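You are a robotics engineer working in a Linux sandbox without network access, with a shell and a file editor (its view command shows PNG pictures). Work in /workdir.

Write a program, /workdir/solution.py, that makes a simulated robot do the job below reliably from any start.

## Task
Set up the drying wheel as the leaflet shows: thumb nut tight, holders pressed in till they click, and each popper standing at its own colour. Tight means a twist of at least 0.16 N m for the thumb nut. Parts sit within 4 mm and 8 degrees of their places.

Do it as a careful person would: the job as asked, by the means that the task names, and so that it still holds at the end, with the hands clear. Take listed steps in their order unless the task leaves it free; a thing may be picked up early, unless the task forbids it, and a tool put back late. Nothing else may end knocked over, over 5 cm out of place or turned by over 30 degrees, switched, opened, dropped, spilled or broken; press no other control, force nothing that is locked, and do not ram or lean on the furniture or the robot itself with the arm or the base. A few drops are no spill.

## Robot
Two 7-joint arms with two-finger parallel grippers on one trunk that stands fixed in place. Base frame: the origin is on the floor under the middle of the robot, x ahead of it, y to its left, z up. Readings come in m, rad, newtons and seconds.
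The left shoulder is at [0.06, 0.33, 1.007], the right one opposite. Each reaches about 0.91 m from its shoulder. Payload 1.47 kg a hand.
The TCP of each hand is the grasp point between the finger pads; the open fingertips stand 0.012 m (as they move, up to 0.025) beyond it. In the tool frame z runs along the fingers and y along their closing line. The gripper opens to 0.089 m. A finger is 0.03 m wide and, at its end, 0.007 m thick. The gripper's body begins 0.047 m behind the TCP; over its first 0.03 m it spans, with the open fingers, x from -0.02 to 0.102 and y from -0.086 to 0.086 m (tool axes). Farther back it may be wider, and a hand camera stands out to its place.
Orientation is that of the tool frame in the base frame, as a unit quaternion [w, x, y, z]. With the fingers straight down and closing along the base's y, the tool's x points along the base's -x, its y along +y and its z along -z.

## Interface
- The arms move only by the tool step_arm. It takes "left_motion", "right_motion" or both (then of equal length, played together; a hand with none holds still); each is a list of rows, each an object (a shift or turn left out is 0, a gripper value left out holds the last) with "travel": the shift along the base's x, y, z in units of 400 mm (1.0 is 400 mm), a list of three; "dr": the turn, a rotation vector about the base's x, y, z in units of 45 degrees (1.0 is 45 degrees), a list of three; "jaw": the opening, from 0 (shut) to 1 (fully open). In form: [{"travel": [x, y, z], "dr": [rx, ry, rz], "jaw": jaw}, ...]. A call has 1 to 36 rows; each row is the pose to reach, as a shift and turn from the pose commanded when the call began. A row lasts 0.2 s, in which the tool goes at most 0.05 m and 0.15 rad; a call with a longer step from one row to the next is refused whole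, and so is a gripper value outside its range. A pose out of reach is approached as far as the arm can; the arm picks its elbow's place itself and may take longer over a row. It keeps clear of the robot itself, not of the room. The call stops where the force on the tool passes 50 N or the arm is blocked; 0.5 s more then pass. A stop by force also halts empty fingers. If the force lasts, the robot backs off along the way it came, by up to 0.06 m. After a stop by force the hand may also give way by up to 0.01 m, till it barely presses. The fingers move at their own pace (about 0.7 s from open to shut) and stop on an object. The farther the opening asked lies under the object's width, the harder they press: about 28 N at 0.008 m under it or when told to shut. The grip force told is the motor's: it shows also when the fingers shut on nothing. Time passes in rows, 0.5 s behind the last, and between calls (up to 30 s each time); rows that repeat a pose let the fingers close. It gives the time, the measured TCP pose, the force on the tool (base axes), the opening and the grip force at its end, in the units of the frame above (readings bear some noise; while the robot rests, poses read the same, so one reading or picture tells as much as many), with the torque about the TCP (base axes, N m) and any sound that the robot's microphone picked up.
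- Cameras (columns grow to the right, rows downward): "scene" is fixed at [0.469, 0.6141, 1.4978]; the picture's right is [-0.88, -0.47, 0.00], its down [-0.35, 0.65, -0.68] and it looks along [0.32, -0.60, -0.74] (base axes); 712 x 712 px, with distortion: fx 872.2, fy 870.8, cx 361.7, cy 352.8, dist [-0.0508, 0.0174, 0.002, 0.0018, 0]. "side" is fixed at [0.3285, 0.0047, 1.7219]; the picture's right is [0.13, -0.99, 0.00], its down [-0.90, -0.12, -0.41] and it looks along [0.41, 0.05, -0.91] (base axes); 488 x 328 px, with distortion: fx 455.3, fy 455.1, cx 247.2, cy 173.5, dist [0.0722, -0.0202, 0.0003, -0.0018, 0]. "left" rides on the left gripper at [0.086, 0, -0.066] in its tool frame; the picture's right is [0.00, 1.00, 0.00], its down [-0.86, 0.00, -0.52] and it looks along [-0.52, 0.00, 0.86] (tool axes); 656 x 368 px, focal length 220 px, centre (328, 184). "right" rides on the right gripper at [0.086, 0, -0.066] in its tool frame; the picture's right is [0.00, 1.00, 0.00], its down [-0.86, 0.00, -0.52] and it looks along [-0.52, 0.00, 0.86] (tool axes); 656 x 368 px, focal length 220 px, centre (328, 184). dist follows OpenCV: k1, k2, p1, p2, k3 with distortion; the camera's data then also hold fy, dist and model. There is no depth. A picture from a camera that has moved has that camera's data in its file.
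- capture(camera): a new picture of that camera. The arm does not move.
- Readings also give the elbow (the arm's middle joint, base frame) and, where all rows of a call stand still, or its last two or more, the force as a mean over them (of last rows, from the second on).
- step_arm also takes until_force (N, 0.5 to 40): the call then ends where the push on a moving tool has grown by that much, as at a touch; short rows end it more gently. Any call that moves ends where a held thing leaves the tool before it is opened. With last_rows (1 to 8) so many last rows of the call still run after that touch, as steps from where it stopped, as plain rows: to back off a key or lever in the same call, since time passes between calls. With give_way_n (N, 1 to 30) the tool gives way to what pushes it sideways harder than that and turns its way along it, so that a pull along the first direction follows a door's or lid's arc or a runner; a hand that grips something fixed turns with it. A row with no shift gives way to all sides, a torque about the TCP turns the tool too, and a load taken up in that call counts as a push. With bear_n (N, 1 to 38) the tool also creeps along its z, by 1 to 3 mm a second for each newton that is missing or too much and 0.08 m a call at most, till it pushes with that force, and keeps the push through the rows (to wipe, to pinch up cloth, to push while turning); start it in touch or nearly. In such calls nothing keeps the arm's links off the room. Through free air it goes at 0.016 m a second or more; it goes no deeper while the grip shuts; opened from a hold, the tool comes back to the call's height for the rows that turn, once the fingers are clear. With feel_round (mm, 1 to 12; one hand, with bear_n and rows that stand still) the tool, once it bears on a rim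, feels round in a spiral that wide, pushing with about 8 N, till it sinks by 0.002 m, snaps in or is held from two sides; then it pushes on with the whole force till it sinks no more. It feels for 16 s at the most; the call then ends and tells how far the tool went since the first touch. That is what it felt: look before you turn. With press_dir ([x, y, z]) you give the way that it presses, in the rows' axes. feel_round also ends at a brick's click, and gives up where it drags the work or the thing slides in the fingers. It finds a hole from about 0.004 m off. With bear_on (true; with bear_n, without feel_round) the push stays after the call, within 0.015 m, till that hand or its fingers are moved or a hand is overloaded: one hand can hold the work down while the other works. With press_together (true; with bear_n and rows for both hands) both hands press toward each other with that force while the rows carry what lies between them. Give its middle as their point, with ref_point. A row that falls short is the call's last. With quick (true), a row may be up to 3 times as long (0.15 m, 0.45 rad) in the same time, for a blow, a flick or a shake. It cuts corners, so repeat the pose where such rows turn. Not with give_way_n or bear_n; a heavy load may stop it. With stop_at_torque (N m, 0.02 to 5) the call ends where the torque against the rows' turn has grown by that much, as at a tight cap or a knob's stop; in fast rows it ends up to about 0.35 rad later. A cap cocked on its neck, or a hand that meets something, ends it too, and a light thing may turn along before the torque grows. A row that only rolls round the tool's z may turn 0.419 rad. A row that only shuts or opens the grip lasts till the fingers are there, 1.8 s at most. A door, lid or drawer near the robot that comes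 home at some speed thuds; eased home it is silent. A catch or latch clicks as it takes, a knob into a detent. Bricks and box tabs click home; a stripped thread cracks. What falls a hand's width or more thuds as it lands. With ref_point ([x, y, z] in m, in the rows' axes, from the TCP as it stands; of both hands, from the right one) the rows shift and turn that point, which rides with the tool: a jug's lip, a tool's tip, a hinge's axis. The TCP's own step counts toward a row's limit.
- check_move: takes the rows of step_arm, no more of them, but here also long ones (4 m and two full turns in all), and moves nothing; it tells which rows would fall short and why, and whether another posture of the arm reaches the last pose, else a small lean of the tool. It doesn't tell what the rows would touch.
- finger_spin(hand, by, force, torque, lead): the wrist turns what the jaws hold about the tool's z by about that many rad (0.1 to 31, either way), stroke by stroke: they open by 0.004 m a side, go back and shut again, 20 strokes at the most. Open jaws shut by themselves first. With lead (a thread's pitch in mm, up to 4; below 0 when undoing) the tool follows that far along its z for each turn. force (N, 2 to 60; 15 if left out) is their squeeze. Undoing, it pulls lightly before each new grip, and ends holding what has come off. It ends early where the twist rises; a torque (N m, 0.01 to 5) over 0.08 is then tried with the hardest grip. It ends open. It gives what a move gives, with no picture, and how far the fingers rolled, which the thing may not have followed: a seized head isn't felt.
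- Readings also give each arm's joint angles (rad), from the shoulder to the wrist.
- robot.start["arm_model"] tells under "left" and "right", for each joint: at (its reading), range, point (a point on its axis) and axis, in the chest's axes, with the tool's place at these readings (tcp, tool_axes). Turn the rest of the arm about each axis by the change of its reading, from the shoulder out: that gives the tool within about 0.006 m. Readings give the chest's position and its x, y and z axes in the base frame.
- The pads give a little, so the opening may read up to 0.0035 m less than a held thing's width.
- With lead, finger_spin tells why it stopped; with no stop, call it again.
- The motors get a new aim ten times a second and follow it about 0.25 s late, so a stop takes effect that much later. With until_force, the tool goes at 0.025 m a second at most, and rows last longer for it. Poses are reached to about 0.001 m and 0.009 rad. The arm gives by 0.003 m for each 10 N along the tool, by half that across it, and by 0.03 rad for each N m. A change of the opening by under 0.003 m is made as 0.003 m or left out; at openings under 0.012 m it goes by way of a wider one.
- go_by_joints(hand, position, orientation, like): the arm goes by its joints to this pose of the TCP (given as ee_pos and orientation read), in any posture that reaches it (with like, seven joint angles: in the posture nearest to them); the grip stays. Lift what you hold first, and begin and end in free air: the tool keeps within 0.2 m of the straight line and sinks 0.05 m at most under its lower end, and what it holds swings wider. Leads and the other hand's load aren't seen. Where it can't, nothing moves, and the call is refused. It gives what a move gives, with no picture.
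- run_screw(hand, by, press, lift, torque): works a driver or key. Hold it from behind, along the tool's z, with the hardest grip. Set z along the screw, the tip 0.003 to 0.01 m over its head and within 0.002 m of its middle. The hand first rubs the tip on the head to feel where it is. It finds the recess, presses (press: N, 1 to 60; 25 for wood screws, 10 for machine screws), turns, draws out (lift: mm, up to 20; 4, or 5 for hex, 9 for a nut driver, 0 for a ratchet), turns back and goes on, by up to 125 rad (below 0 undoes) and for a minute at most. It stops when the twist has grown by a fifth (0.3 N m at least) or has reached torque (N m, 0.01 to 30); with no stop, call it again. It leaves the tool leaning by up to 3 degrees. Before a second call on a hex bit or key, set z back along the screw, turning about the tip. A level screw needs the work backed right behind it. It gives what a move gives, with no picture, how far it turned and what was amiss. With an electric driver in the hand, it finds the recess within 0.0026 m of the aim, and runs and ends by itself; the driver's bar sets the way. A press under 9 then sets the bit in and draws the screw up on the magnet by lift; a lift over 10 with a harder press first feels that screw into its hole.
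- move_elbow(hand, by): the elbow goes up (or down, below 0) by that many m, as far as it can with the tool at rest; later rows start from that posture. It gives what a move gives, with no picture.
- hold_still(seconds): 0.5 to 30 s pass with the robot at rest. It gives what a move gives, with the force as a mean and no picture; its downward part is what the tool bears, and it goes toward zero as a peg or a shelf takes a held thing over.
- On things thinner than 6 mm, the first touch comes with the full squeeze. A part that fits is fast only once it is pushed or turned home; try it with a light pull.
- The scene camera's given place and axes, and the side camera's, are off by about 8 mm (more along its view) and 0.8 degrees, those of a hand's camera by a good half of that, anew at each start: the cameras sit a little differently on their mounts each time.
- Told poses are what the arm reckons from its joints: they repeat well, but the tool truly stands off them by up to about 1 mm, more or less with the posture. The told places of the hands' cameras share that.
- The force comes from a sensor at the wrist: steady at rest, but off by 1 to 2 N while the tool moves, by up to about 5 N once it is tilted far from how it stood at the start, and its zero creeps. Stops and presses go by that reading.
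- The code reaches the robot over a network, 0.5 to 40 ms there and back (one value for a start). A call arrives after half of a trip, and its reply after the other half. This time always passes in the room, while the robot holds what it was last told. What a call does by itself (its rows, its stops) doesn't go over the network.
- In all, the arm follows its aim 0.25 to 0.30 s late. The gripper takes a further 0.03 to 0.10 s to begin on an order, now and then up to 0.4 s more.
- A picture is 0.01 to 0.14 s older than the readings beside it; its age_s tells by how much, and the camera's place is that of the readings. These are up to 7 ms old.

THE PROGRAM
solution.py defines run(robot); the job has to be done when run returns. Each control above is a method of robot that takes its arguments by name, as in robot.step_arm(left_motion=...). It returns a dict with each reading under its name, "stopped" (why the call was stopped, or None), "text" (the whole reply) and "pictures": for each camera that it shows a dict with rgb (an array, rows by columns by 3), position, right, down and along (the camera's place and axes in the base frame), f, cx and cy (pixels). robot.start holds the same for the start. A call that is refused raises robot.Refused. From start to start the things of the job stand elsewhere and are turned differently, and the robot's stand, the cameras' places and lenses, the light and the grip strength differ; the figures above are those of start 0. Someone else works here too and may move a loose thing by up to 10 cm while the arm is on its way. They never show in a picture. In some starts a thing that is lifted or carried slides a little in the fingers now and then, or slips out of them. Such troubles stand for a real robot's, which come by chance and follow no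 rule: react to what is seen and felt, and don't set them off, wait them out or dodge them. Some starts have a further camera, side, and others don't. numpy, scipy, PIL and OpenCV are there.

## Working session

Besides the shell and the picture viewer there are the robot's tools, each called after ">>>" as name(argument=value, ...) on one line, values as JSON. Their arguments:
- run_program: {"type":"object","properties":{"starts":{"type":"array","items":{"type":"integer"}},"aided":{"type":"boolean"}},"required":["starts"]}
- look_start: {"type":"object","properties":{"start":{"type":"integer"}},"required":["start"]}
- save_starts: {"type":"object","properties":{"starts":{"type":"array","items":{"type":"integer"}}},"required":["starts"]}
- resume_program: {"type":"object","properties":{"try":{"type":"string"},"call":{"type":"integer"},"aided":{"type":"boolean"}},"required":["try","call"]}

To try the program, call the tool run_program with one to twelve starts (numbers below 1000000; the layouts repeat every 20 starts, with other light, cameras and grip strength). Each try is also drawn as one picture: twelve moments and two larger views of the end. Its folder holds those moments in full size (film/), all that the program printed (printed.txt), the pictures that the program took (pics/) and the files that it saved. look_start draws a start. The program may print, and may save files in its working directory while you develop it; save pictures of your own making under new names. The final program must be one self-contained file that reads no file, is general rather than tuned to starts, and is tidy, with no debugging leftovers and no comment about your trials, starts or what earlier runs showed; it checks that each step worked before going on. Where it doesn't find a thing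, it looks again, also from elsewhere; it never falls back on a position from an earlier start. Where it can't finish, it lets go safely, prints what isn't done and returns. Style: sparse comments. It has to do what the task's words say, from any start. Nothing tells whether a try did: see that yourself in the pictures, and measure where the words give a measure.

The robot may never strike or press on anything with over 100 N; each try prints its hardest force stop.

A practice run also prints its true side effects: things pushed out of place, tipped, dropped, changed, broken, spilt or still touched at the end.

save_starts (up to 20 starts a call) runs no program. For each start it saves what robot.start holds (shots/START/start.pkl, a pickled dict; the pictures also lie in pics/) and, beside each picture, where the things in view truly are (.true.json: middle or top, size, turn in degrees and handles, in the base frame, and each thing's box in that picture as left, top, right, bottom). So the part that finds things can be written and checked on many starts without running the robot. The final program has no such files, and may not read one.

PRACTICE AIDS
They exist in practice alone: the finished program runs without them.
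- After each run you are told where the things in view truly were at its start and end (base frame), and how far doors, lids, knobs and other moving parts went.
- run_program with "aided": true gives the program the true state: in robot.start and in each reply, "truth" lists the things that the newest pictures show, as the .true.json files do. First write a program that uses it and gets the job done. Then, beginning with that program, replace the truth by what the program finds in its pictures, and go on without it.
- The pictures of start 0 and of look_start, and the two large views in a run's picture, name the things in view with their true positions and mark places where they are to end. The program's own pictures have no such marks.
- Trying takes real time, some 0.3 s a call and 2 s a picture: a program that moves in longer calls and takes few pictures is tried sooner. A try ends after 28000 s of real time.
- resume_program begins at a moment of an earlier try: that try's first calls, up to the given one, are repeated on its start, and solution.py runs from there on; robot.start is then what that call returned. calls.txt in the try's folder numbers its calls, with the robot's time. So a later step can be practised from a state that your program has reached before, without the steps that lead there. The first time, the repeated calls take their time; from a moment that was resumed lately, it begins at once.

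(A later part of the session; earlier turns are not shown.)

>>> run_program(starts=[32,33,40,43], aided=true)

```text
start 32: the program ran to its end; ended at 907 s after 547 calls; force stops 1, the hardest at 50 N; side effects: none; picture: runs/040_start32/film.png
truly, at the start (base frame, m): turner motor middle [0.676, 0.025, 0.801], turned -90.0 degrees; drying wheel middle [0.756, -0.155, 0.761], turned -150.0 degrees; clamp collar middle [0.596, -0.11, 0.753], turned -90.0 degrees; popper middle [0.741, 0.215, 0.806], turned 60.0 degrees; popper middle [0.811, 0.27, 0.806], turned 85.0 degrees; popper middle [0.741, 0.16, 0.806], turned 110.0 degrees; popper middle [0.811, 0.16, 0.806], turned 60.0 degrees; popper middle [0.811, 0.215, 0.806], turned 85.0 degrees; popper middle [0.741, 0.27, 0.806], turned 110.0 degrees; thumb nut middle [0.596, -0.185, 0.757], turned -90.0 degrees; lure holder middle [0.656, 0.27, 0.768], turned -90.0 degrees; lure holder middle [0.656, 0.215, 0.768], turned -90.0 degrees; lure holder middle [0.656, 0.16, 0.768], turned -90.0 degrees; lure holder middle [0.586, 0.27, 0.768], turned -90.0 degrees; lure holder middle [0.586, 0.215, 0.768], turned -90.0 degrees; lure holder middle [0.586, 0.16, 0.768], turned -90.0 degrees
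truly, at the end (base frame, m): turner motor middle [0.677, 0.025, 0.801], turned -90.0 degrees; drying wheel middle [0.677, 0.026, 0.823], turned -88.0 degrees; clamp collar middle [0.676, 0.025, 0.839], turned -116.0 degrees; popper middle [0.679, -0.039, 0.879], turned 99.0 degrees; popper middle [0.734, -0.006, 0.879], turned 73.0 degrees; popper middle [0.732, 0.06, 0.879], turned 152.0 degrees; popper middle [0.675, 0.09, 0.879], turned 33.0 degrees; popper middle [0.619, 0.056, 0.879], turned 68.0 degrees; popper middle [0.622, -0.009, 0.879], turned 84.0 degrees; thumb nut middle [0.677, 0.025, 0.851], turned -64.0 degrees; lure holder middle [0.619, 0.056, 0.826], turned -47.0 degrees; lure holder middle [0.679, -0.039, 0.826], turned -73.0 degrees; lure holder middle [0.675, 0.091, 0.826], turned -83.0 degrees; lure holder middle [0.621, -0.009, 0.826], turned -54.0 degrees; lure holder middle [0.734, -0.005, 0.826], turned -113.0 degrees; lure holder middle [0.732, 0.06, 0.826], turned -78.0 degrees
Done.

start 33: the program ran to its end; ended at 1075 s after 645 calls; force stops 0; side effects: none; picture: runs/040_start33/film.png
truly, at the start (base frame, m): turner motor middle [0.676, 0.025, 0.801], turned -90.0 degrees; drying wheel middle [0.756, -0.155, 0.761], turned -150.0 degrees; clamp collar middle [0.596, -0.11, 0.753], turned -90.0 degrees; popper middle [0.741, 0.215, 0.806], turned 60.0 degrees; popper middle [0.811, 0.27, 0.806], turned 85.0 degrees; popper middle [0.741, 0.16, 0.806], turned 110.0 degrees; popper middle [0.811, 0.16, 0.806], turned 60.0 degrees; popper middle [0.811, 0.215, 0.806], turned 85.0 degrees; popper middle [0.741, 0.27, 0.806], turned 110.0 degrees; thumb nut middle [0.596, -0.185, 0.757], turned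 -90.0 degrees; lure holder middle [0.656, 0.27, 0.768], turned -90.0 degrees; lure holder middle [0.656, 0.215, 0.768], turned -90.0 degrees; lure holder middle [0.656, 0.16, 0.768], turned -90.0 degrees; lure holder middle [0.586, 0.27, 0.768], turned -90.0 degrees; lure holder middle [0.586, 0.215, 0.768], turned -90.0 degrees; lure holder middle [0.586, 0.16, 0.768], turned -90.0 degrees
truly, at the end (base frame, m): turner motor middle [0.675, 0.024, 0.801], turned -90.0 degrees; drying wheel middle [0.675, 0.025, 0.823], turned -84.0 degrees; clamp collar middle [0.675, 0.025, 0.839], turned -103.0 degrees; popper middle [0.741, 0.215, 0.806], turned 60.0 degrees; popper middle [0.811, 0.27, 0.806], turned 85.0 degrees; popper middle [0.741, 0.16, 0.806], turned 110.0 degrees; popper middle [0.811, 0.16, 0.806], turned 60.0 degrees; popper middle [0.811, 0.215, 0.806], turned 85.0 degrees; popper middle [0.741, 0.27, 0.806], turned 110.0 degrees; thumb nut middle [0.675, 0.024, 0.851], turned -75.0 degrees; lure holder middle [0.682, -0.04, 0.826], turned -69.0 degrees; lure holder middle [0.668, 0.09, 0.826], turned -73.0 degrees; lure holder middle [0.616, 0.051, 0.826], turned 168.0 degrees; lure holder middle [0.617, -0.16, 0.764], turned 52.0 degrees; lure holder middle [0.728, 0.063, 0.826], turned -72.0 degrees; lure holder middle [0.735, -0.001, 0.826], turned -113.0 degrees
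!!! Trouble: the wheel is not where it was seen call 391
!!! Trouble: the wheel is not where it was seen call 405
!!! Trouble: the wheel is not where it was seen call 464
!!! Trouble: the wheel is not where it was seen call 488
!!! Trouble: the wheel is not where it was seen call 511
!!! Trouble: the wheel is not where it was seen call 535
!!! Trouble: the wheel is not where it was seen call 559
!!! Trouble: the wheel is not where it was seen call 583
!!! Trouble: the wheel is not where it was seen call 607
!!! Trouble: the wheel is not where it was seen call 631
Not done: the wheel is not where it was seen. Not yet fitted: 1 holder, 6 popper.

start 40: the program ran to its end; ended at 1117 s after 690 calls; force stops 0; side effects: none; picture: runs/040_start40/film.png
truly, at the start (base frame, m): turner motor middle [0.676, 0.025, 0.801], turned -90.0 degrees; drying wheel middle [0.756, -0.155, 0.761], turned -150.0 degrees; clamp collar middle [0.596, -0.11, 0.753], turned -90.0 degrees; popper middle [0.741, 0.215, 0.806], turned 60.0 degrees; popper middle [0.811, 0.27, 0.806], turned 85.0 degrees; popper middle [0.741, 0.16, 0.806], turned 110.0 degrees; popper middle [0.811, 0.16, 0.806], turned 60.0 degrees; popper middle [0.811, 0.215, 0.806], turned 85.0 degrees; popper middle [0.741, 0.27, 0.806], turned 110.0 degrees; thumb nut middle [0.596, -0.185, 0.757], turned -90.0 degrees; lure holder middle [0.656, 0.27, 0.768], turned -90.0 degrees; lure holder middle [0.656, 0.215, 0.768], turned -90.0 degrees; lure holder middle [0.656, 0.16, 0.768], turned -90.0 degrees; lure holder middle [0.586, 0.27, 0.768], turned -90.0 degrees; lure holder middle [0.586, 0.215, 0.768], turned -90.0 degrees; lure holder middle [0.586, 0.16, 0.768], turned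 -90.0 degrees
truly, at the end (base frame, m): turner motor middle [0.676, 0.025, 0.801], turned -90.0 degrees; drying wheel middle [0.676, 0.025, 0.823], turned -92.0 degrees; clamp collar middle [0.676, 0.025, 0.839], turned -114.0 degrees; popper middle [0.674, -0.04, 0.879], turned 99.0 degrees; popper middle [0.731, -0.009, 0.879], turned 95.0 degrees; popper middle [0.733, 0.056, 0.879], turned 151.0 degrees; popper middle [0.678, 0.09, 0.879], turned 32.0 degrees; popper middle [0.621, 0.059, 0.879], turned 72.0 degrees; popper middle [0.619, -0.006, 0.879], turned 54.0 degrees; thumb nut middle [0.676, 0.025, 0.851], turned -68.0 degrees; lure holder middle [0.621, 0.059, 0.826], turned -49.0 degrees; lure holder middle [0.674, -0.04, 0.826], turned 11.0 degrees; lure holder middle [0.678, 0.09, 0.826], turned -83.0 degrees; lure holder middle [0.619, -0.006, 0.826], turned -35.0 degrees; lure holder middle [0.731, -0.009, 0.826], turned -114.0 degrees; lure holder middle [0.733, 0.056, 0.826], turned -73.0 degrees
!!! Trouble: the holder slipped out of the fingers call 263
!!! Trouble: the holder slipped out of the fingers call 409
Done.

start 43: the program ran to its end; ended at 960 s after 564 calls; force stops 0; side effects: none; picture: runs/040_start43/film.png
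truly, at the start (base frame, m): turner motor middle [0.676, 0.025, 0.801], turned -90.0 degrees; drying wheel middle [0.756, -0.155, 0.761], turned -150.0 degrees; clamp collar middle [0.596, -0.11, 0.753], turned -90.0 degrees; popper middle [0.741, 0.215, 0.806], turned 60.0 degrees; popper middle [0.811, 0.27, 0.806], turned 85.0 degrees; popper middle [0.741, 0.16, 0.806], turned 110.0 degrees; popper middle [0.811, 0.16, 0.806], turned 60.0 degrees; popper middle [0.811, 0.215, 0.806], turned 85.0 degrees; popper middle [0.741, 0.27, 0.806], turned 110.0 degrees; thumb nut middle [0.596, -0.185, 0.757], turned -90.0 degrees; lure holder middle [0.656, 0.27, 0.768], turned -90.0 degrees; lure holder middle [0.656, 0.215, 0.768], turned -90.0 degrees; lure holder middle [0.656, 0.16, 0.768], turned -90.0 degrees; lure holder middle [0.586, 0.27, 0.768], turned -90.0 degrees; lure holder middle [0.586, 0.215, 0.768], turned -90.0 degrees; lure holder middle [0.586, 0.16, 0.768], turned -90.0 degrees
truly, at the end (base frame, m): turner motor middle [0.676, 0.025, 0.801], turned -90.0 degrees; drying wheel middle [0.676, 0.025, 0.823], turned -89.0 degrees; clamp collar middle [0.676, 0.025, 0.839], turned -114.0 degrees; popper middle [0.678, -0.039, 0.879], turned -12.0 degrees; popper middle [0.733, -0.006, 0.879], turned 72.0 degrees; popper middle [0.732, 0.059, 0.879], turned 152.0 degrees; popper middle [0.674, 0.09, 0.879], turned 32.0 degrees; popper middle [0.619, 0.056, 0.879], turned 68.0 degrees; popper middle [0.621, -0.008, 0.879], turned 84.0 degrees; thumb nut middle [0.676, 0.025, 0.851], turned -64.0 degrees; lure holder middle [0.619, 0.056, 0.826], turned -48.0 degrees; lure holder middle [0.678, -0.04, 0.826], turned -76.0 degrees; lure holder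 middle [0.674, 0.09, 0.826], turned -80.0 degrees; lure holder middle [0.621, -0.009, 0.826], turned -54.0 degrees; lure holder middle [0.732, 0.059, 0.826], turned -74.0 degrees; lure holder middle [0.733, -0.006, 0.826], turned -116.0 degrees
Done.
```

```bash
cd /workdir; grep -n "" runs/040_start33/log.txt | sed -n '95,175p' | cut -c1-230
```

```text
95:  #324 follow holder True met 0.79 [656.0, 159.7, 781.7] d [0.1, -0.7, 0.0] yaw 0.0 tilt 0.0
96:  #330 load holder met 0.75 d(tool) [0.1, 0.3, 0.2] rot [-0.1, 0.1, 0.0] gap 0.018 ('ERR', [-1.1, 1.1, -2.2], 0)
97:  #330 follow wheel True met 1.00 [674.2, 25.6, 818.3] d [0.3, 0.2, -0.2] yaw -179.8 tilt 0.1
98:  #333 l 620.2 {'until_force': 3} [0.6185, 0.0578, 0.8531] F [0.9, -1.3, 0.9] M [0.1, 0.02, 0.0] gap 0.018 TOUCH 8 
99:  lower -> 5.7
100:  #344 follow wheel True met 1.00 [674.4, 25.3, 818.4] d [0.3, -0.3, 0.1] yaw -180.0 tilt 0.1
101:  #347 l 637.2 {'until_force': 3} [0.6271, 0.0538, 0.8709] F [0.7, -0.4, 0.8] M [0.02, 0.05, 0.01] gap 0.006 TOUCH 8 
102:  #355 l 646.6 {} [0.6256, 0.054, 0.8654] F [-0.9, -0.1, 26.2] M [0.12, 0.28, 0.01] gap 0.0065  ['heard: snap']
103:SAVED seat_holder5 call 364
104:=== seat_holder 0 call 364
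105:PLAN holder [586.4, 268.8, 781.6] -> [618.2, -7.3, 840.4] cost 0.48 left [0.0, -46.6, -11.1]
106:  #368 follow holder True met 0.68 [585.0, 271.3, 781.7] d [-1.3, 2.5, 0.1] yaw 0.0 tilt 0.0
107:  #372 follow holder True met 0.80 [584.8, 271.6, 781.5] d [-0.3, 0.3, -0.2] yaw 0.0 tilt 0.0
108:  #378 load holder met 0.83 d(tool) [0.1, 0.5, -0.3] rot [-0.1, -1.2, -0.0] gap 0.018 ('ERR', [-1.0, 0.6, -1.2], 0)
109:  #378 follow wheel True met 1.00 [674.7, 25.2, 818.5] d [0.3, -0.1, 0.1] yaw -179.9 tilt 0.3
110:  #381 l 684.9 {'until_force': 3} [0.6188, -0.008, 0.8532] F [-0.3, 0.0, 0.7] M [0.05, -0.02, -0.01] gap 0.018 TOUCH 7 
111:  lower -> 6.7
112:  #391 follow wheel False met 0.13 [674.7, 25.2, 818.5] d [0.0, 0.0, 0.0] yaw -179.9 tilt 0.3
113:!!! Trouble: the wheel is not where it was seen call 391
114:  TRUTH [('eel', 675, 25, 823, -84, 0), ('lar', 675, 25, 839, -103, 0), ('nut', 675, 24, 851, -75, 0), ('der', 682, -40, 826, -69, 0), ('der', 668, 90, 826, -73, 0), ('der', 616, 51, 826, 168, 0), ('der', 620, -9, 834, -54, 0)
115:SAVED trouble392 call 392
116:=== seat_holder 0 call 392
117:PLAN holder [619.4, -9.2, 847.1] -> [618.5, -7.5, 840.4] cost 0.07 left [0.0, -11.2, -11.1]
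118:  #396 follow holder True met 0.90 [619.6, -8.7, 846.9] d [0.3, 0.5, -0.2] yaw -11.2 tilt 0.7
119:  #399 follow holder True met 0.86 [619.3, -8.6, 847.1] d [-0.4, 0.1, 0.2] yaw -11.2 tilt 0.7
120:  #405 load holder met 0.80 d(tool) [-0.1, 0.5, -0.1] rot [-0.3, 0.0, -0.0] gap 0.018 ('ERR', [-1.1, 0.9, -2.1], 0)
121:  #405 follow wheel False met 0.17 [674.7, 25.2, 818.5] d [0.0, 0.0, 0.0] yaw -179.9 tilt 0.3
122:!!! Trouble: the wheel is not where it was seen call 405
123:  TRUTH [('eel', 675, 25, 823, -84, 0), ('lar', 675, 25, 839, -103, 0), ('nut', 675, 24, 851, -75, 0), ('der', 682, -40, 826, -69, 0), ('der', 668, 90, 826, -73, 0), ('der', 616, 51, 826, 168, 0), ('der', 619, -9, 840, -54, 0)
124:SAVED trouble406 call 406
125:  #410 load holder met 0.78 d(tool) [-0.3, -0.3, 0.2] rot [-0.0, -0.6, 0.0] gap 0.018 ('ERR', [-1.0, 0.4, -2.4], 1)
126:  #413 l 721.2 {'until_force': 3} [0.6202, -0.0087, 0.854] F [0.2, -0.3, 0.8] M [0.06, -0.01, 0.0] gap 0.018 TOUCH 13 
127:  lower -> -0.4
128:=== seat_holder 0 call 415
129:PLAN holder [619.3, -8.6, 847.1] -> [618.5, -7.5, 840.4] cost 0.07 left [0.0, -11.2, -11.1]
130:  #419 follow holder False met 0.22 [619.3, -8.6, 847.1] d [0.0, 0.0, 0.0] yaw -11.2 tilt 0.0
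131:LOCATE holder call 419
132:  spot 4.7 [622.4, -29.6, 826.9] tilt 91 head -90
133:  located [622.4, -29.6, 826.9] tilt 91 head -90 call 430
134:    true lure holder [622.0, -30.0, 828.0] 90
135:REGRIP holder [622.4, -29.6, 826.9] tilt 91 head -90 | cost 2.8 right [-89.5, -20.7, 0.0] gap 36.0 mid [0.2, 0.0, 22.2] -> [611.3, -161.2, 763.1] tilt 0 head 9 [17.0, 70.0, 0.0]
136:  #434 follow holder True met 0.81 [622.8, -44.9, 825.4] d [0.3, -0.2, -0.8] yaw -0.5 tilt 89.9
137:  #445 load holder met 0.95 d(tool) [0.3, 0.1, -0.2] rot [-0.1, 0.9, -0.0] gap 0.0175 ('ERR', [1.0, -0.6, -1.7], 0)
138:  #448 r 782.3 {'until_force': 3} [0.592, -0.1675, 0.7721] F [0.6, 1.8, -0.4] M [-0.06, -0.15, -0.19] gap 0.0175 TOUCH 11 
139:  lower -> 1.7
140:PLAN holder [611.3, -161.2, 778.1] -> [618.5, -7.5, 840.4] cost 0.00 right [0.0, 17.0, 30.0]
141:  #454 follow holder True met 0.91 [610.3, -161.7, 777.8] d [-1.0, -0.5, -0.3] yaw 17.0 tilt 0.0
142:  #458 follow holder True met 0.90 [610.1, -162.0, 777.1] d [-0.2, -0.2, -0.7] yaw 17.0 tilt 0.0
143:  #464 load holder met 0.96 d(tool) [-0.8, 0.1, 0.4] rot [0.1, -1.0, 0.0] gap 0.0175 ('ERR', [-0.5, -2.0, -2.3], 0)
144:  #464 follow wheel False met 0.13 [674.7, 25.2, 818.5] d [0.0, 0.0, 0.0] yaw -179.9 tilt 0.3
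145:!!! Trouble: the wheel is not where it was seen call 464
146:  TRUTH [('eel', 675, 25, 823, -84, 0), ('lar', 675, 25, 839, -103, 0), ('nut', 675, 24, 851, -75, 0), ('der', 682, -40, 826, -69, 0), ('der', 668, 90, 826, -73, 0), ('der', 616, 51, 826, 168, 0), ('der', 618, -6, 841, 64, 0),
147:SAVED trouble465 call 465
148:  #469 load holder met 0.91 d(tool) [-0.3, 0.3, 0.3] rot [-0.0, 0.4, -0.0] gap 0.0175 ('ERR', [-0.9, -1.9, -2.6], 1)
149:  #472 r 820.1 {'until_force': 3} [0.6123, -0.1609, 0.7845] F [0.5, 1.3, -0.3] M [-0.19, 0.06, 0.01] gap 0.0175 TOUCH 13 
150:  lower -> -0.6
151:=== seat_holder 0 call 474
152:PLAN holder [610.1, -162.0, 777.1] -> [618.5, -7.5, 840.4] cost 0.00 right [0.0, 17.0, 30.0]
153:  #478 follow holder True met 0.94 [611.6, -161.2, 776.8] d [1.4, 0.7, -0.2] yaw 17.0 tilt 0.0
154:  #482 follow holder True met 0.91 [611.2, -161.6, 776.4] d [-0.3, -0.4, -0.4] yaw 17.0 tilt 0.0
155:  #488 load holder met 0.91 d(tool) [-0.5, -0.1, 0.6] rot [0.0, -0.2, 0.0] gap 0.0175 ('ERR', [-0.8, -1.8, -3.1], 0)
156:  #488 follow wheel False met 0.15 [674.7, 25.2, 818.5] d [0.0, 0.0, 0.0] yaw -179.9 tilt 0.3
157:!!! Trouble: the wheel is not where it was seen call 488
158:  TRUTH [('eel', 675, 25, 823, -84, 0), ('lar', 675, 25, 839, -103, 0), ('nut', 675, 24, 851, -75, 0), ('der', 682, -40, 826, -69, 0), ('der', 668, 90, 826, -73, 0), ('der', 616, 51, 826, 168, 0), ('der', 619, -6, 841, 63, 0),
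159:SAVED trouble489 call 489
160:  #493 load holder met 0.89 d(tool) [-0.2, 0.2, -0.1] rot [-0.0, -0.5, -0.0] gap 0.0175 ('ERR', [-1.3, -1.6, -2.5], 0)
161:  #495 r 854.2 {'until_force': 3} [0.6123, -0.1613, 0.7829] F [0.5, 1.3, -0.6] M [-0.18, 0.05, -0.01] gap 0.0175 TOUCH 12 
162:  lower -> -0.6
163:=== seat_holder 0 call 497
164:PLAN holder [611.2, -161.6, 776.4] -> [618.5, -7.5, 840.4] cost 0.00 right [0.0, 17.0, 30.0]
165:  #501 follow holder True met 0.97 [612.2, -161.2, 776.3] d [0.9, 0.4, -0.1] yaw 17.0 tilt 0.0
166:  #505 follow holder True met 0.88 [611.9, -161.4, 776.2] d [-0.2, -0.2, -0.1] yaw 17.0 tilt 0.0
167:  #511 load holder met 0.90 d(tool) [-0.4, -0.0, 0.2] rot [-0.0, -0.4, -0.0] gap 0.0175 ('ERR', [-1.4, -1.5, -3.0], 0)
168:  #511 follow wheel False met 0.14 [674.7, 25.2, 818.5] d [0.0, 0.0, 0.0] yaw -179.9 tilt 0.3
169:!!! Trouble: the wheel is not where it was seen call 511
170:  TRUTH [('eel', 675, 25, 823, -84, 0), ('lar', 675, 25, 839, -103, 0), ('nut', 675, 24, 851, -75, 0), ('der', 682, -40, 826, -69, 0), ('der', 668, 90, 826, -73, 0), ('der', 616, 51, 826, 168, 0), ('der', 620, -7, 841, 64, 0),
171:SAVED trouble512 call 512
172:  #516 load holder met 0.86 d(tool) [-0.1, 0.0, -0.1] rot [-0.1, -0.3, 0.0] gap 0.0175 ('ERR', [-2.0, -1.7, -2.3], 1)
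173:  #519 r 889.5 {'until_force': 3} [0.6133, -0.1613, 0.7835] F [0.6, 1.3, -0.8] M [-0.18, 0.05, 0.01] gap 0.0175 TOUCH 13 
174:  lower -> -0.1
175:=== seat_holder 0 call 521
```

```bash
cd /workdir && for s in 32 33 40 43; do echo $s; ls runs/039_start$s/pics | grep -v json | tr '\n' ' '; echo; grep capture runs/039_start$s/calls.txt | awk '{printf "%s ", $1}'; echo; done; cat runs/039_start32/pics/$(ls runs/039_start32/pics | grep json | tail -1)
```

```text
32
000_left.png 000_right.png 000_scene.png 000_side.png 005_right.png 009_right.png 011_right.png 014_right.png 016_right.png 018_right.png 021_right.png 025_right.png 027_right.png 029_right.png 031_right.png 034_right.png 036_right.png 038_right.png 040_right.png 043_right.png 045_right.png 048_right.png 052_right.png 055_right.png 062_right.png 070_right.png 075_left.png 078_left.png 080_left.png 082_left.png 085_left.png 087_left.png 091_left.png 096_left.png 103_left.png 110_left.png 115_left.png 120_left.png 127_left.png 133_left.png 148_left.png 151_left.png 154_left.png 161_left.png 178_left.png 195_left.png 199_left.png 205_left.png 220_left.png 238_left.png 243_left.png 249_left.png 264_left.png 279_left.png 283_left.png 289_left.png 305_left.png 332_left.png 336_left.png 342_left.png 344_left.png 359_left.png 386_left.png 389_left.png 395_left.png 409_left.png 413_left.png 417_left.png 423_left.png 427_left.png 560_left.png 562_left.png 564_left.png 566_left.png 568_left.png 571_left.png 573_left.png 575_left.png 577_left.png 579_left.png 581_left.png 
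4 7 9 11 13 15 17 20 22 24 26 28 30 32 34 36 38 40 43 46 52 58 62 64 66 68 70 72 75 79 85 91 95 99 105 111 122 125 128 134 150 166 170 176 190 207 211 217 231 246 249 255 270 296 300 306 308 322 348 351 357 370 374 378 384 388 517 519 521 523 525 527 529 531 533 535 537 
33
000_left.png 000_right.png 000_scene.png 000_side.png 005_right.png 009_right.png 011_right.png 014_right.png 016_right.png 018_right.png 021_right.png 025_right.png 027_right.png 029_right.png 032_right.png 034_right.png 036_right.png 038_right.png 041_right.png 044_right.png 046_right.png 049_right.png 053_right.png 057_right.png 065_right.png 074_right.png 079_left.png 082_left.png 084_left.png 086_left.png 089_left.png 091_left.png 095_left.png 099_left.png 101_left.png 103_left.png 106_left.png 108_left.png 112_left.png 116_left.png 118_left.png 120_left.png 122_left.png 124_left.png 128_left.png 132_left.png 134_left.png 136_left.png 138_left.png 140_left.png 148_left.png 151_left.png 153_left.png 155_left.png 157_left.png 160_left.png 164_left.png 167_left.png 169_left.png 171_left.png 173_left.png 175_left.png 179_left.png 182_left.png 184_left.png 186_left.png 189_left.png 191_left.png 195_left.png 198_left.png 200_left.png 202_left.png 204_left.png 206_left.png 210_left.png 213_left.png 215_left.png 217_left.png 220_left.png 222_left.png 225_left.png 229_left.png 231_left.png 233_left.png 235_left.png 237_left.png 241_left.png 244_left.png 246_left.png 248_left.png 250_left.png 252_left.png 256_left.png 259_left.png 261_left.png 263_left.png 265_left.png 267_left.png 271_left.png 274_left.png 276_left.png 278_left.png 280_left.png 282_left.png 286_left.png 289_left.png 291_left.png 293_left.png 295_left.png 297_left.png 301_left.png 304_left.png 306_left.png 308_left.png 310_left.png 312_left.png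 316_left.png 319_left.png 321_left.png 323_left.png 325_left.png 327_left.png 331_left.png 334_left.png 336_left.png 338_left.png 340_left.png 342_left.png 349_left.png 352_left.png 354_left.png 356_left.png 358_left.png 360_left.png 363_left.png 366_left.png 369_left.png 371_left.png 373_left.png 375_left.png 378_left.png 381_left.png 383_left.png 385_left.png 387_left.png 389_left.png 393_left.png 396_left.png 398_left.png 400_left.png 402_left.png 404_left.png 411_left.png 414_left.png 416_left.png 418_left.png 420_left.png 422_left.png 425_left.png 428_left.png 430_left.png 433_left.png 435_left.png 437_left.png 440_left.png 443_left.png 445_left.png 447_left.png 449_left.png 451_left.png 455_left.png 458_left.png 460_left.png 462_left.png 464_left.png 466_left.png 469_left.png 472_left.png 475_left.png 477_left.png 479_left.png 481_left.png 484_left.png 487_left.png 489_left.png 491_left.png 493_left.png 495_left.png 499_left.png 502_left.png 504_left.png 506_left.png 508_left.png 510_left.png 
4 7 9 11 13 15 17 20 22 24 26 28 30 32 34 36 38 40 43 47 53 60 64 66 68 70 72 74 77 80 82 84 86 88 91 94 96 98 100 102 105 108 110 112 114 116 122 125 127 129 131 133 136 139 141 143 145 147 150 153 155 157 159 161 164 167 169 171 173 175 178 181 183 185 187 189 192 195 197 199 201 203 206 209 211 213 215 217 220 223 225 227 229 231 234 237 239 241 243 245 248 251 253 255 257 259 262 265 267 269 271 273 276 279 281 283 285 287 290 293 295 297 299 301 307 310 312 314 316 318 321 324 326 328 330 332 335 338 340 342 344 346 349 352 354 356 358 360 366 369 371 373 375 377 380 383 385 387 389 391 394 397 399 401 403 405 408 411 413 415 417 419 422 425 427 429 431 433 436 439 441 443 445 447 450 453 455 457 459 461 
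40
000_left.png 000_right.png 000_scene.png 000_side.png 005_right.png 009_right.png 011_right.png 014_right.png 016_right.png 018_right.png 021_right.png 025_right.png 027_right.png 029_right.png 032_right.png 034_right.png 036_right.png 039_right.png 041_right.png 044_right.png 046_right.png 049_right.png 053_right.png 057_right.png 065_right.png 072_right.png 077_left.png 080_left.png 082_left.png 084_left.png 087_left.png 089_left.png 093_left.png 098_left.png 105_left.png 133_left.png 138_left.png 142_left.png 149_left.png 155_left.png 170_left.png 173_left.png 177_left.png 184_left.png 200_left.png 227_left.png 232_left.png 238_left.png 251_left.png 269_left.png 273_left.png 279_left.png 293_left.png 310_left.png 314_left.png 320_left.png 336_left.png 360_left.png 364_left.png 370_left.png 383_left.png 399_left.png 403_left.png 410_left.png 422_left.png 438_left.png 442_left.png 448_left.png 454_left.png 458_left.png 462_left.png 469_left.png 475_left.png 479_left.png 483_left.png 489_left.png 496_left.png 500_left.png 504_left.png 510_left.png 517_left.png 521_left.png 525_left.png 531_left.png 537_left.png 541_left.png 546_left.png 560_left.png 562_left.png 564_left.png 566_left.png 569_left.png 
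4 7 9 11 13 15 17 20 22 24 26 28 30 32 34 36 38 40 43 47 53 59 63 65 67 69 71 73 76 80 86 110 114 118 124 130 141 144 148 154 169 195 199 205 217 234 238 244 257 273 277 283 298 321 325 331 343 359 363 369 381 396 400 406 412 416 420 426 432 436 440 446 452 456 460 466 472 476 480 486 492 496 500 514 516 518 520 523 
43
000_left.png 000_right.png 000_scene.png 000_side.png 005_right.png 009_right.png 011_right.png 014_right.png 016_right.png 018_right.png 021_right.png 025_right.png 027_right.png 029_right.png 032_right.png 034_right.png 036_right.png 039_right.png 041_right.png 044_right.png 046_right.png 049_right.png 053_right.png 057_right.png 065_right.png 072_right.png 077_left.png 080_left.png 082_left.png 084_left.png 087_left.png 089_left.png 093_left.png 098_left.png 105_left.png 112_left.png 117_left.png 121_left.png 128_left.png 135_left.png 149_left.png 153_left.png 157_left.png 164_left.png 179_left.png 188_left.png 191_left.png 193_left.png 196_left.png 198_left.png 200_left.png 203_left.png 207_left.png 214_left.png 229_left.png 257_left.png 261_left.png 268_left.png 270_left.png 286_left.png 313_left.png 317_left.png 323_left.png 339_left.png 356_left.png 360_left.png 366_left.png 368_left.png 384_left.png 401_left.png 405_left.png 411_left.png 424_left.png 
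4 7 9 11 13 15 17 20 22 24 26 28 30 32 34 36 38 40 43 47 53 59 63 65 67 69 71 73 76 80 86 92 96 100 106 112 123 127 131 137 151 160 163 165 167 169 171 174 178 184 198 225 229 235 237 252 278 282 288 303 319 323 329 331 346 362 366 372 385 
{"position": [0.7566, -0.1147, 1.0388], "right": [-0.279, -0.9603, 0.0023], "down": [-0.9603, 0.279, 0.004], "along": [-0.0045, -0.0011, -1.0], "f": 219.8, "cx": 328.0, "cy": 184.0, "age_s": 0.029}
```

```bash
cd /workdir && cat > tmp/sheet.py <<'E'
import sys, glob, os, cv2, numpy as np
run, lo, hi = sys.argv[1], int(sys.argv[2]), int(sys.argv[3])
cols = int(sys.argv[4]) if len(sys.argv) > 4 else 3
fs = [f for f in sorted(glob.glob(f'/workdir/runs/{run}/pics/*.png')) if lo <= int(os.path.basename(f).split('_')[0]) <= hi]
ims = []
for f in fs[:12]:
    im = cv2.imread(f); im = cv2.resize(im, (656, 368)); cv2.putText(im, os.path.basename(f), (5, 20), 0, 0.7, (0, 255, 255), 2); ims.append(im)
while len(ims) % cols: ims.append(np.zeros_like(ims[0]))
cv2.imwrite('/workdir/tmp/sheet.png', np.vstack([np.hstack(ims[i:i + cols]) for i in range(0, len(ims), cols)]))
E
python3 tmp/sheet.py 039_start32 386 564; sed -n '384,548p' runs/039_start32/calls.txt | awk '{printf "%s:%s%s ", $1,$2,($4=="capture"?"C":"")}'
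```

```text
384:666.0C 385:667.3 386:668.2 387:670.5 388:670.5C 389:671.8 390:674.2 391:675.1 392:676.2 393:677.8 394:678.8 395:679.9 396:680.8 397:682.5 398:683.4 399:684.5 400:685.5 401:687.1 402:688.0 403:689.1 404:690.0 405:691.7 406:692.6 407:693.8 408:694.7 409:696.2 410:697.1 411:698.3 412:699.2 413:700.8 414:701.7 415:702.8 416:703.7 417:705.4 418:706.4 419:707.5 420:708.4 421:710.0 422:710.9 423:712.0 424:712.9 425:714.5 426:715.4 427:716.5 428:717.5 429:719.0 430:720.0 431:721.1 432:722.0 433:723.3 434:724.3 435:725.4 436:726.3 437:728.1 438:729.0 439:730.1 440:731.0 441:732.5 442:733.5 443:734.6 444:735.5 445:737.2 446:738.1 447:739.2 448:740.1 449:741.8 450:742.7 451:743.9 452:744.8 453:746.3 454:747.2 455:748.3 456:749.2 457:750.8 458:751.7 459:752.9 460:753.8 461:755.3 462:756.2 463:757.3 464:758.2 465:759.7 466:760.6 467:761.8 468:762.7 469:764.2 470:765.1 471:766.3 472:767.2 473:768.7 474:769.6 475:770.8 476:771.7 477:773.3 478:774.2 479:775.3 480:776.3 481:777.8 482:778.7 483:779.8 484:781.4 485:782.3 486:783.5 487:784.4 488:785.9 489:786.8 490:788.0 491:789.5 492:790.5 493:791.6 494:792.5 495:794.0 496:795.0 497:796.1 498:797.0 499:798.6 500:799.5 501:800.6 502:801.5 503:802.9 504:803.8 505:805.0 506:805.9 507:807.0 508:807.9 509:809.0 510:810.0 511:811.7 512:812.7 513:813.9 514:814.8 515:815.9 516:817.6 517:817.6C 518:819.1 519:819.1C 520:820.6 521:820.6C 522:822.2 523:822.2C 524:823.7 525:823.7C 526:856.0 527:856.0C 528:857.7 529:857.7C 530:859.2 531:859.2C 532:860.8 533:860.8C 534:862.3 535:862.3C 536:863.9 537:863.9C 538:896.0 539:899.4 540:902.6 541:905.9 542:909.2 543:912.4 544:915.7 545:919.0 546:922.7 547:924.1 548:925.6 
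```

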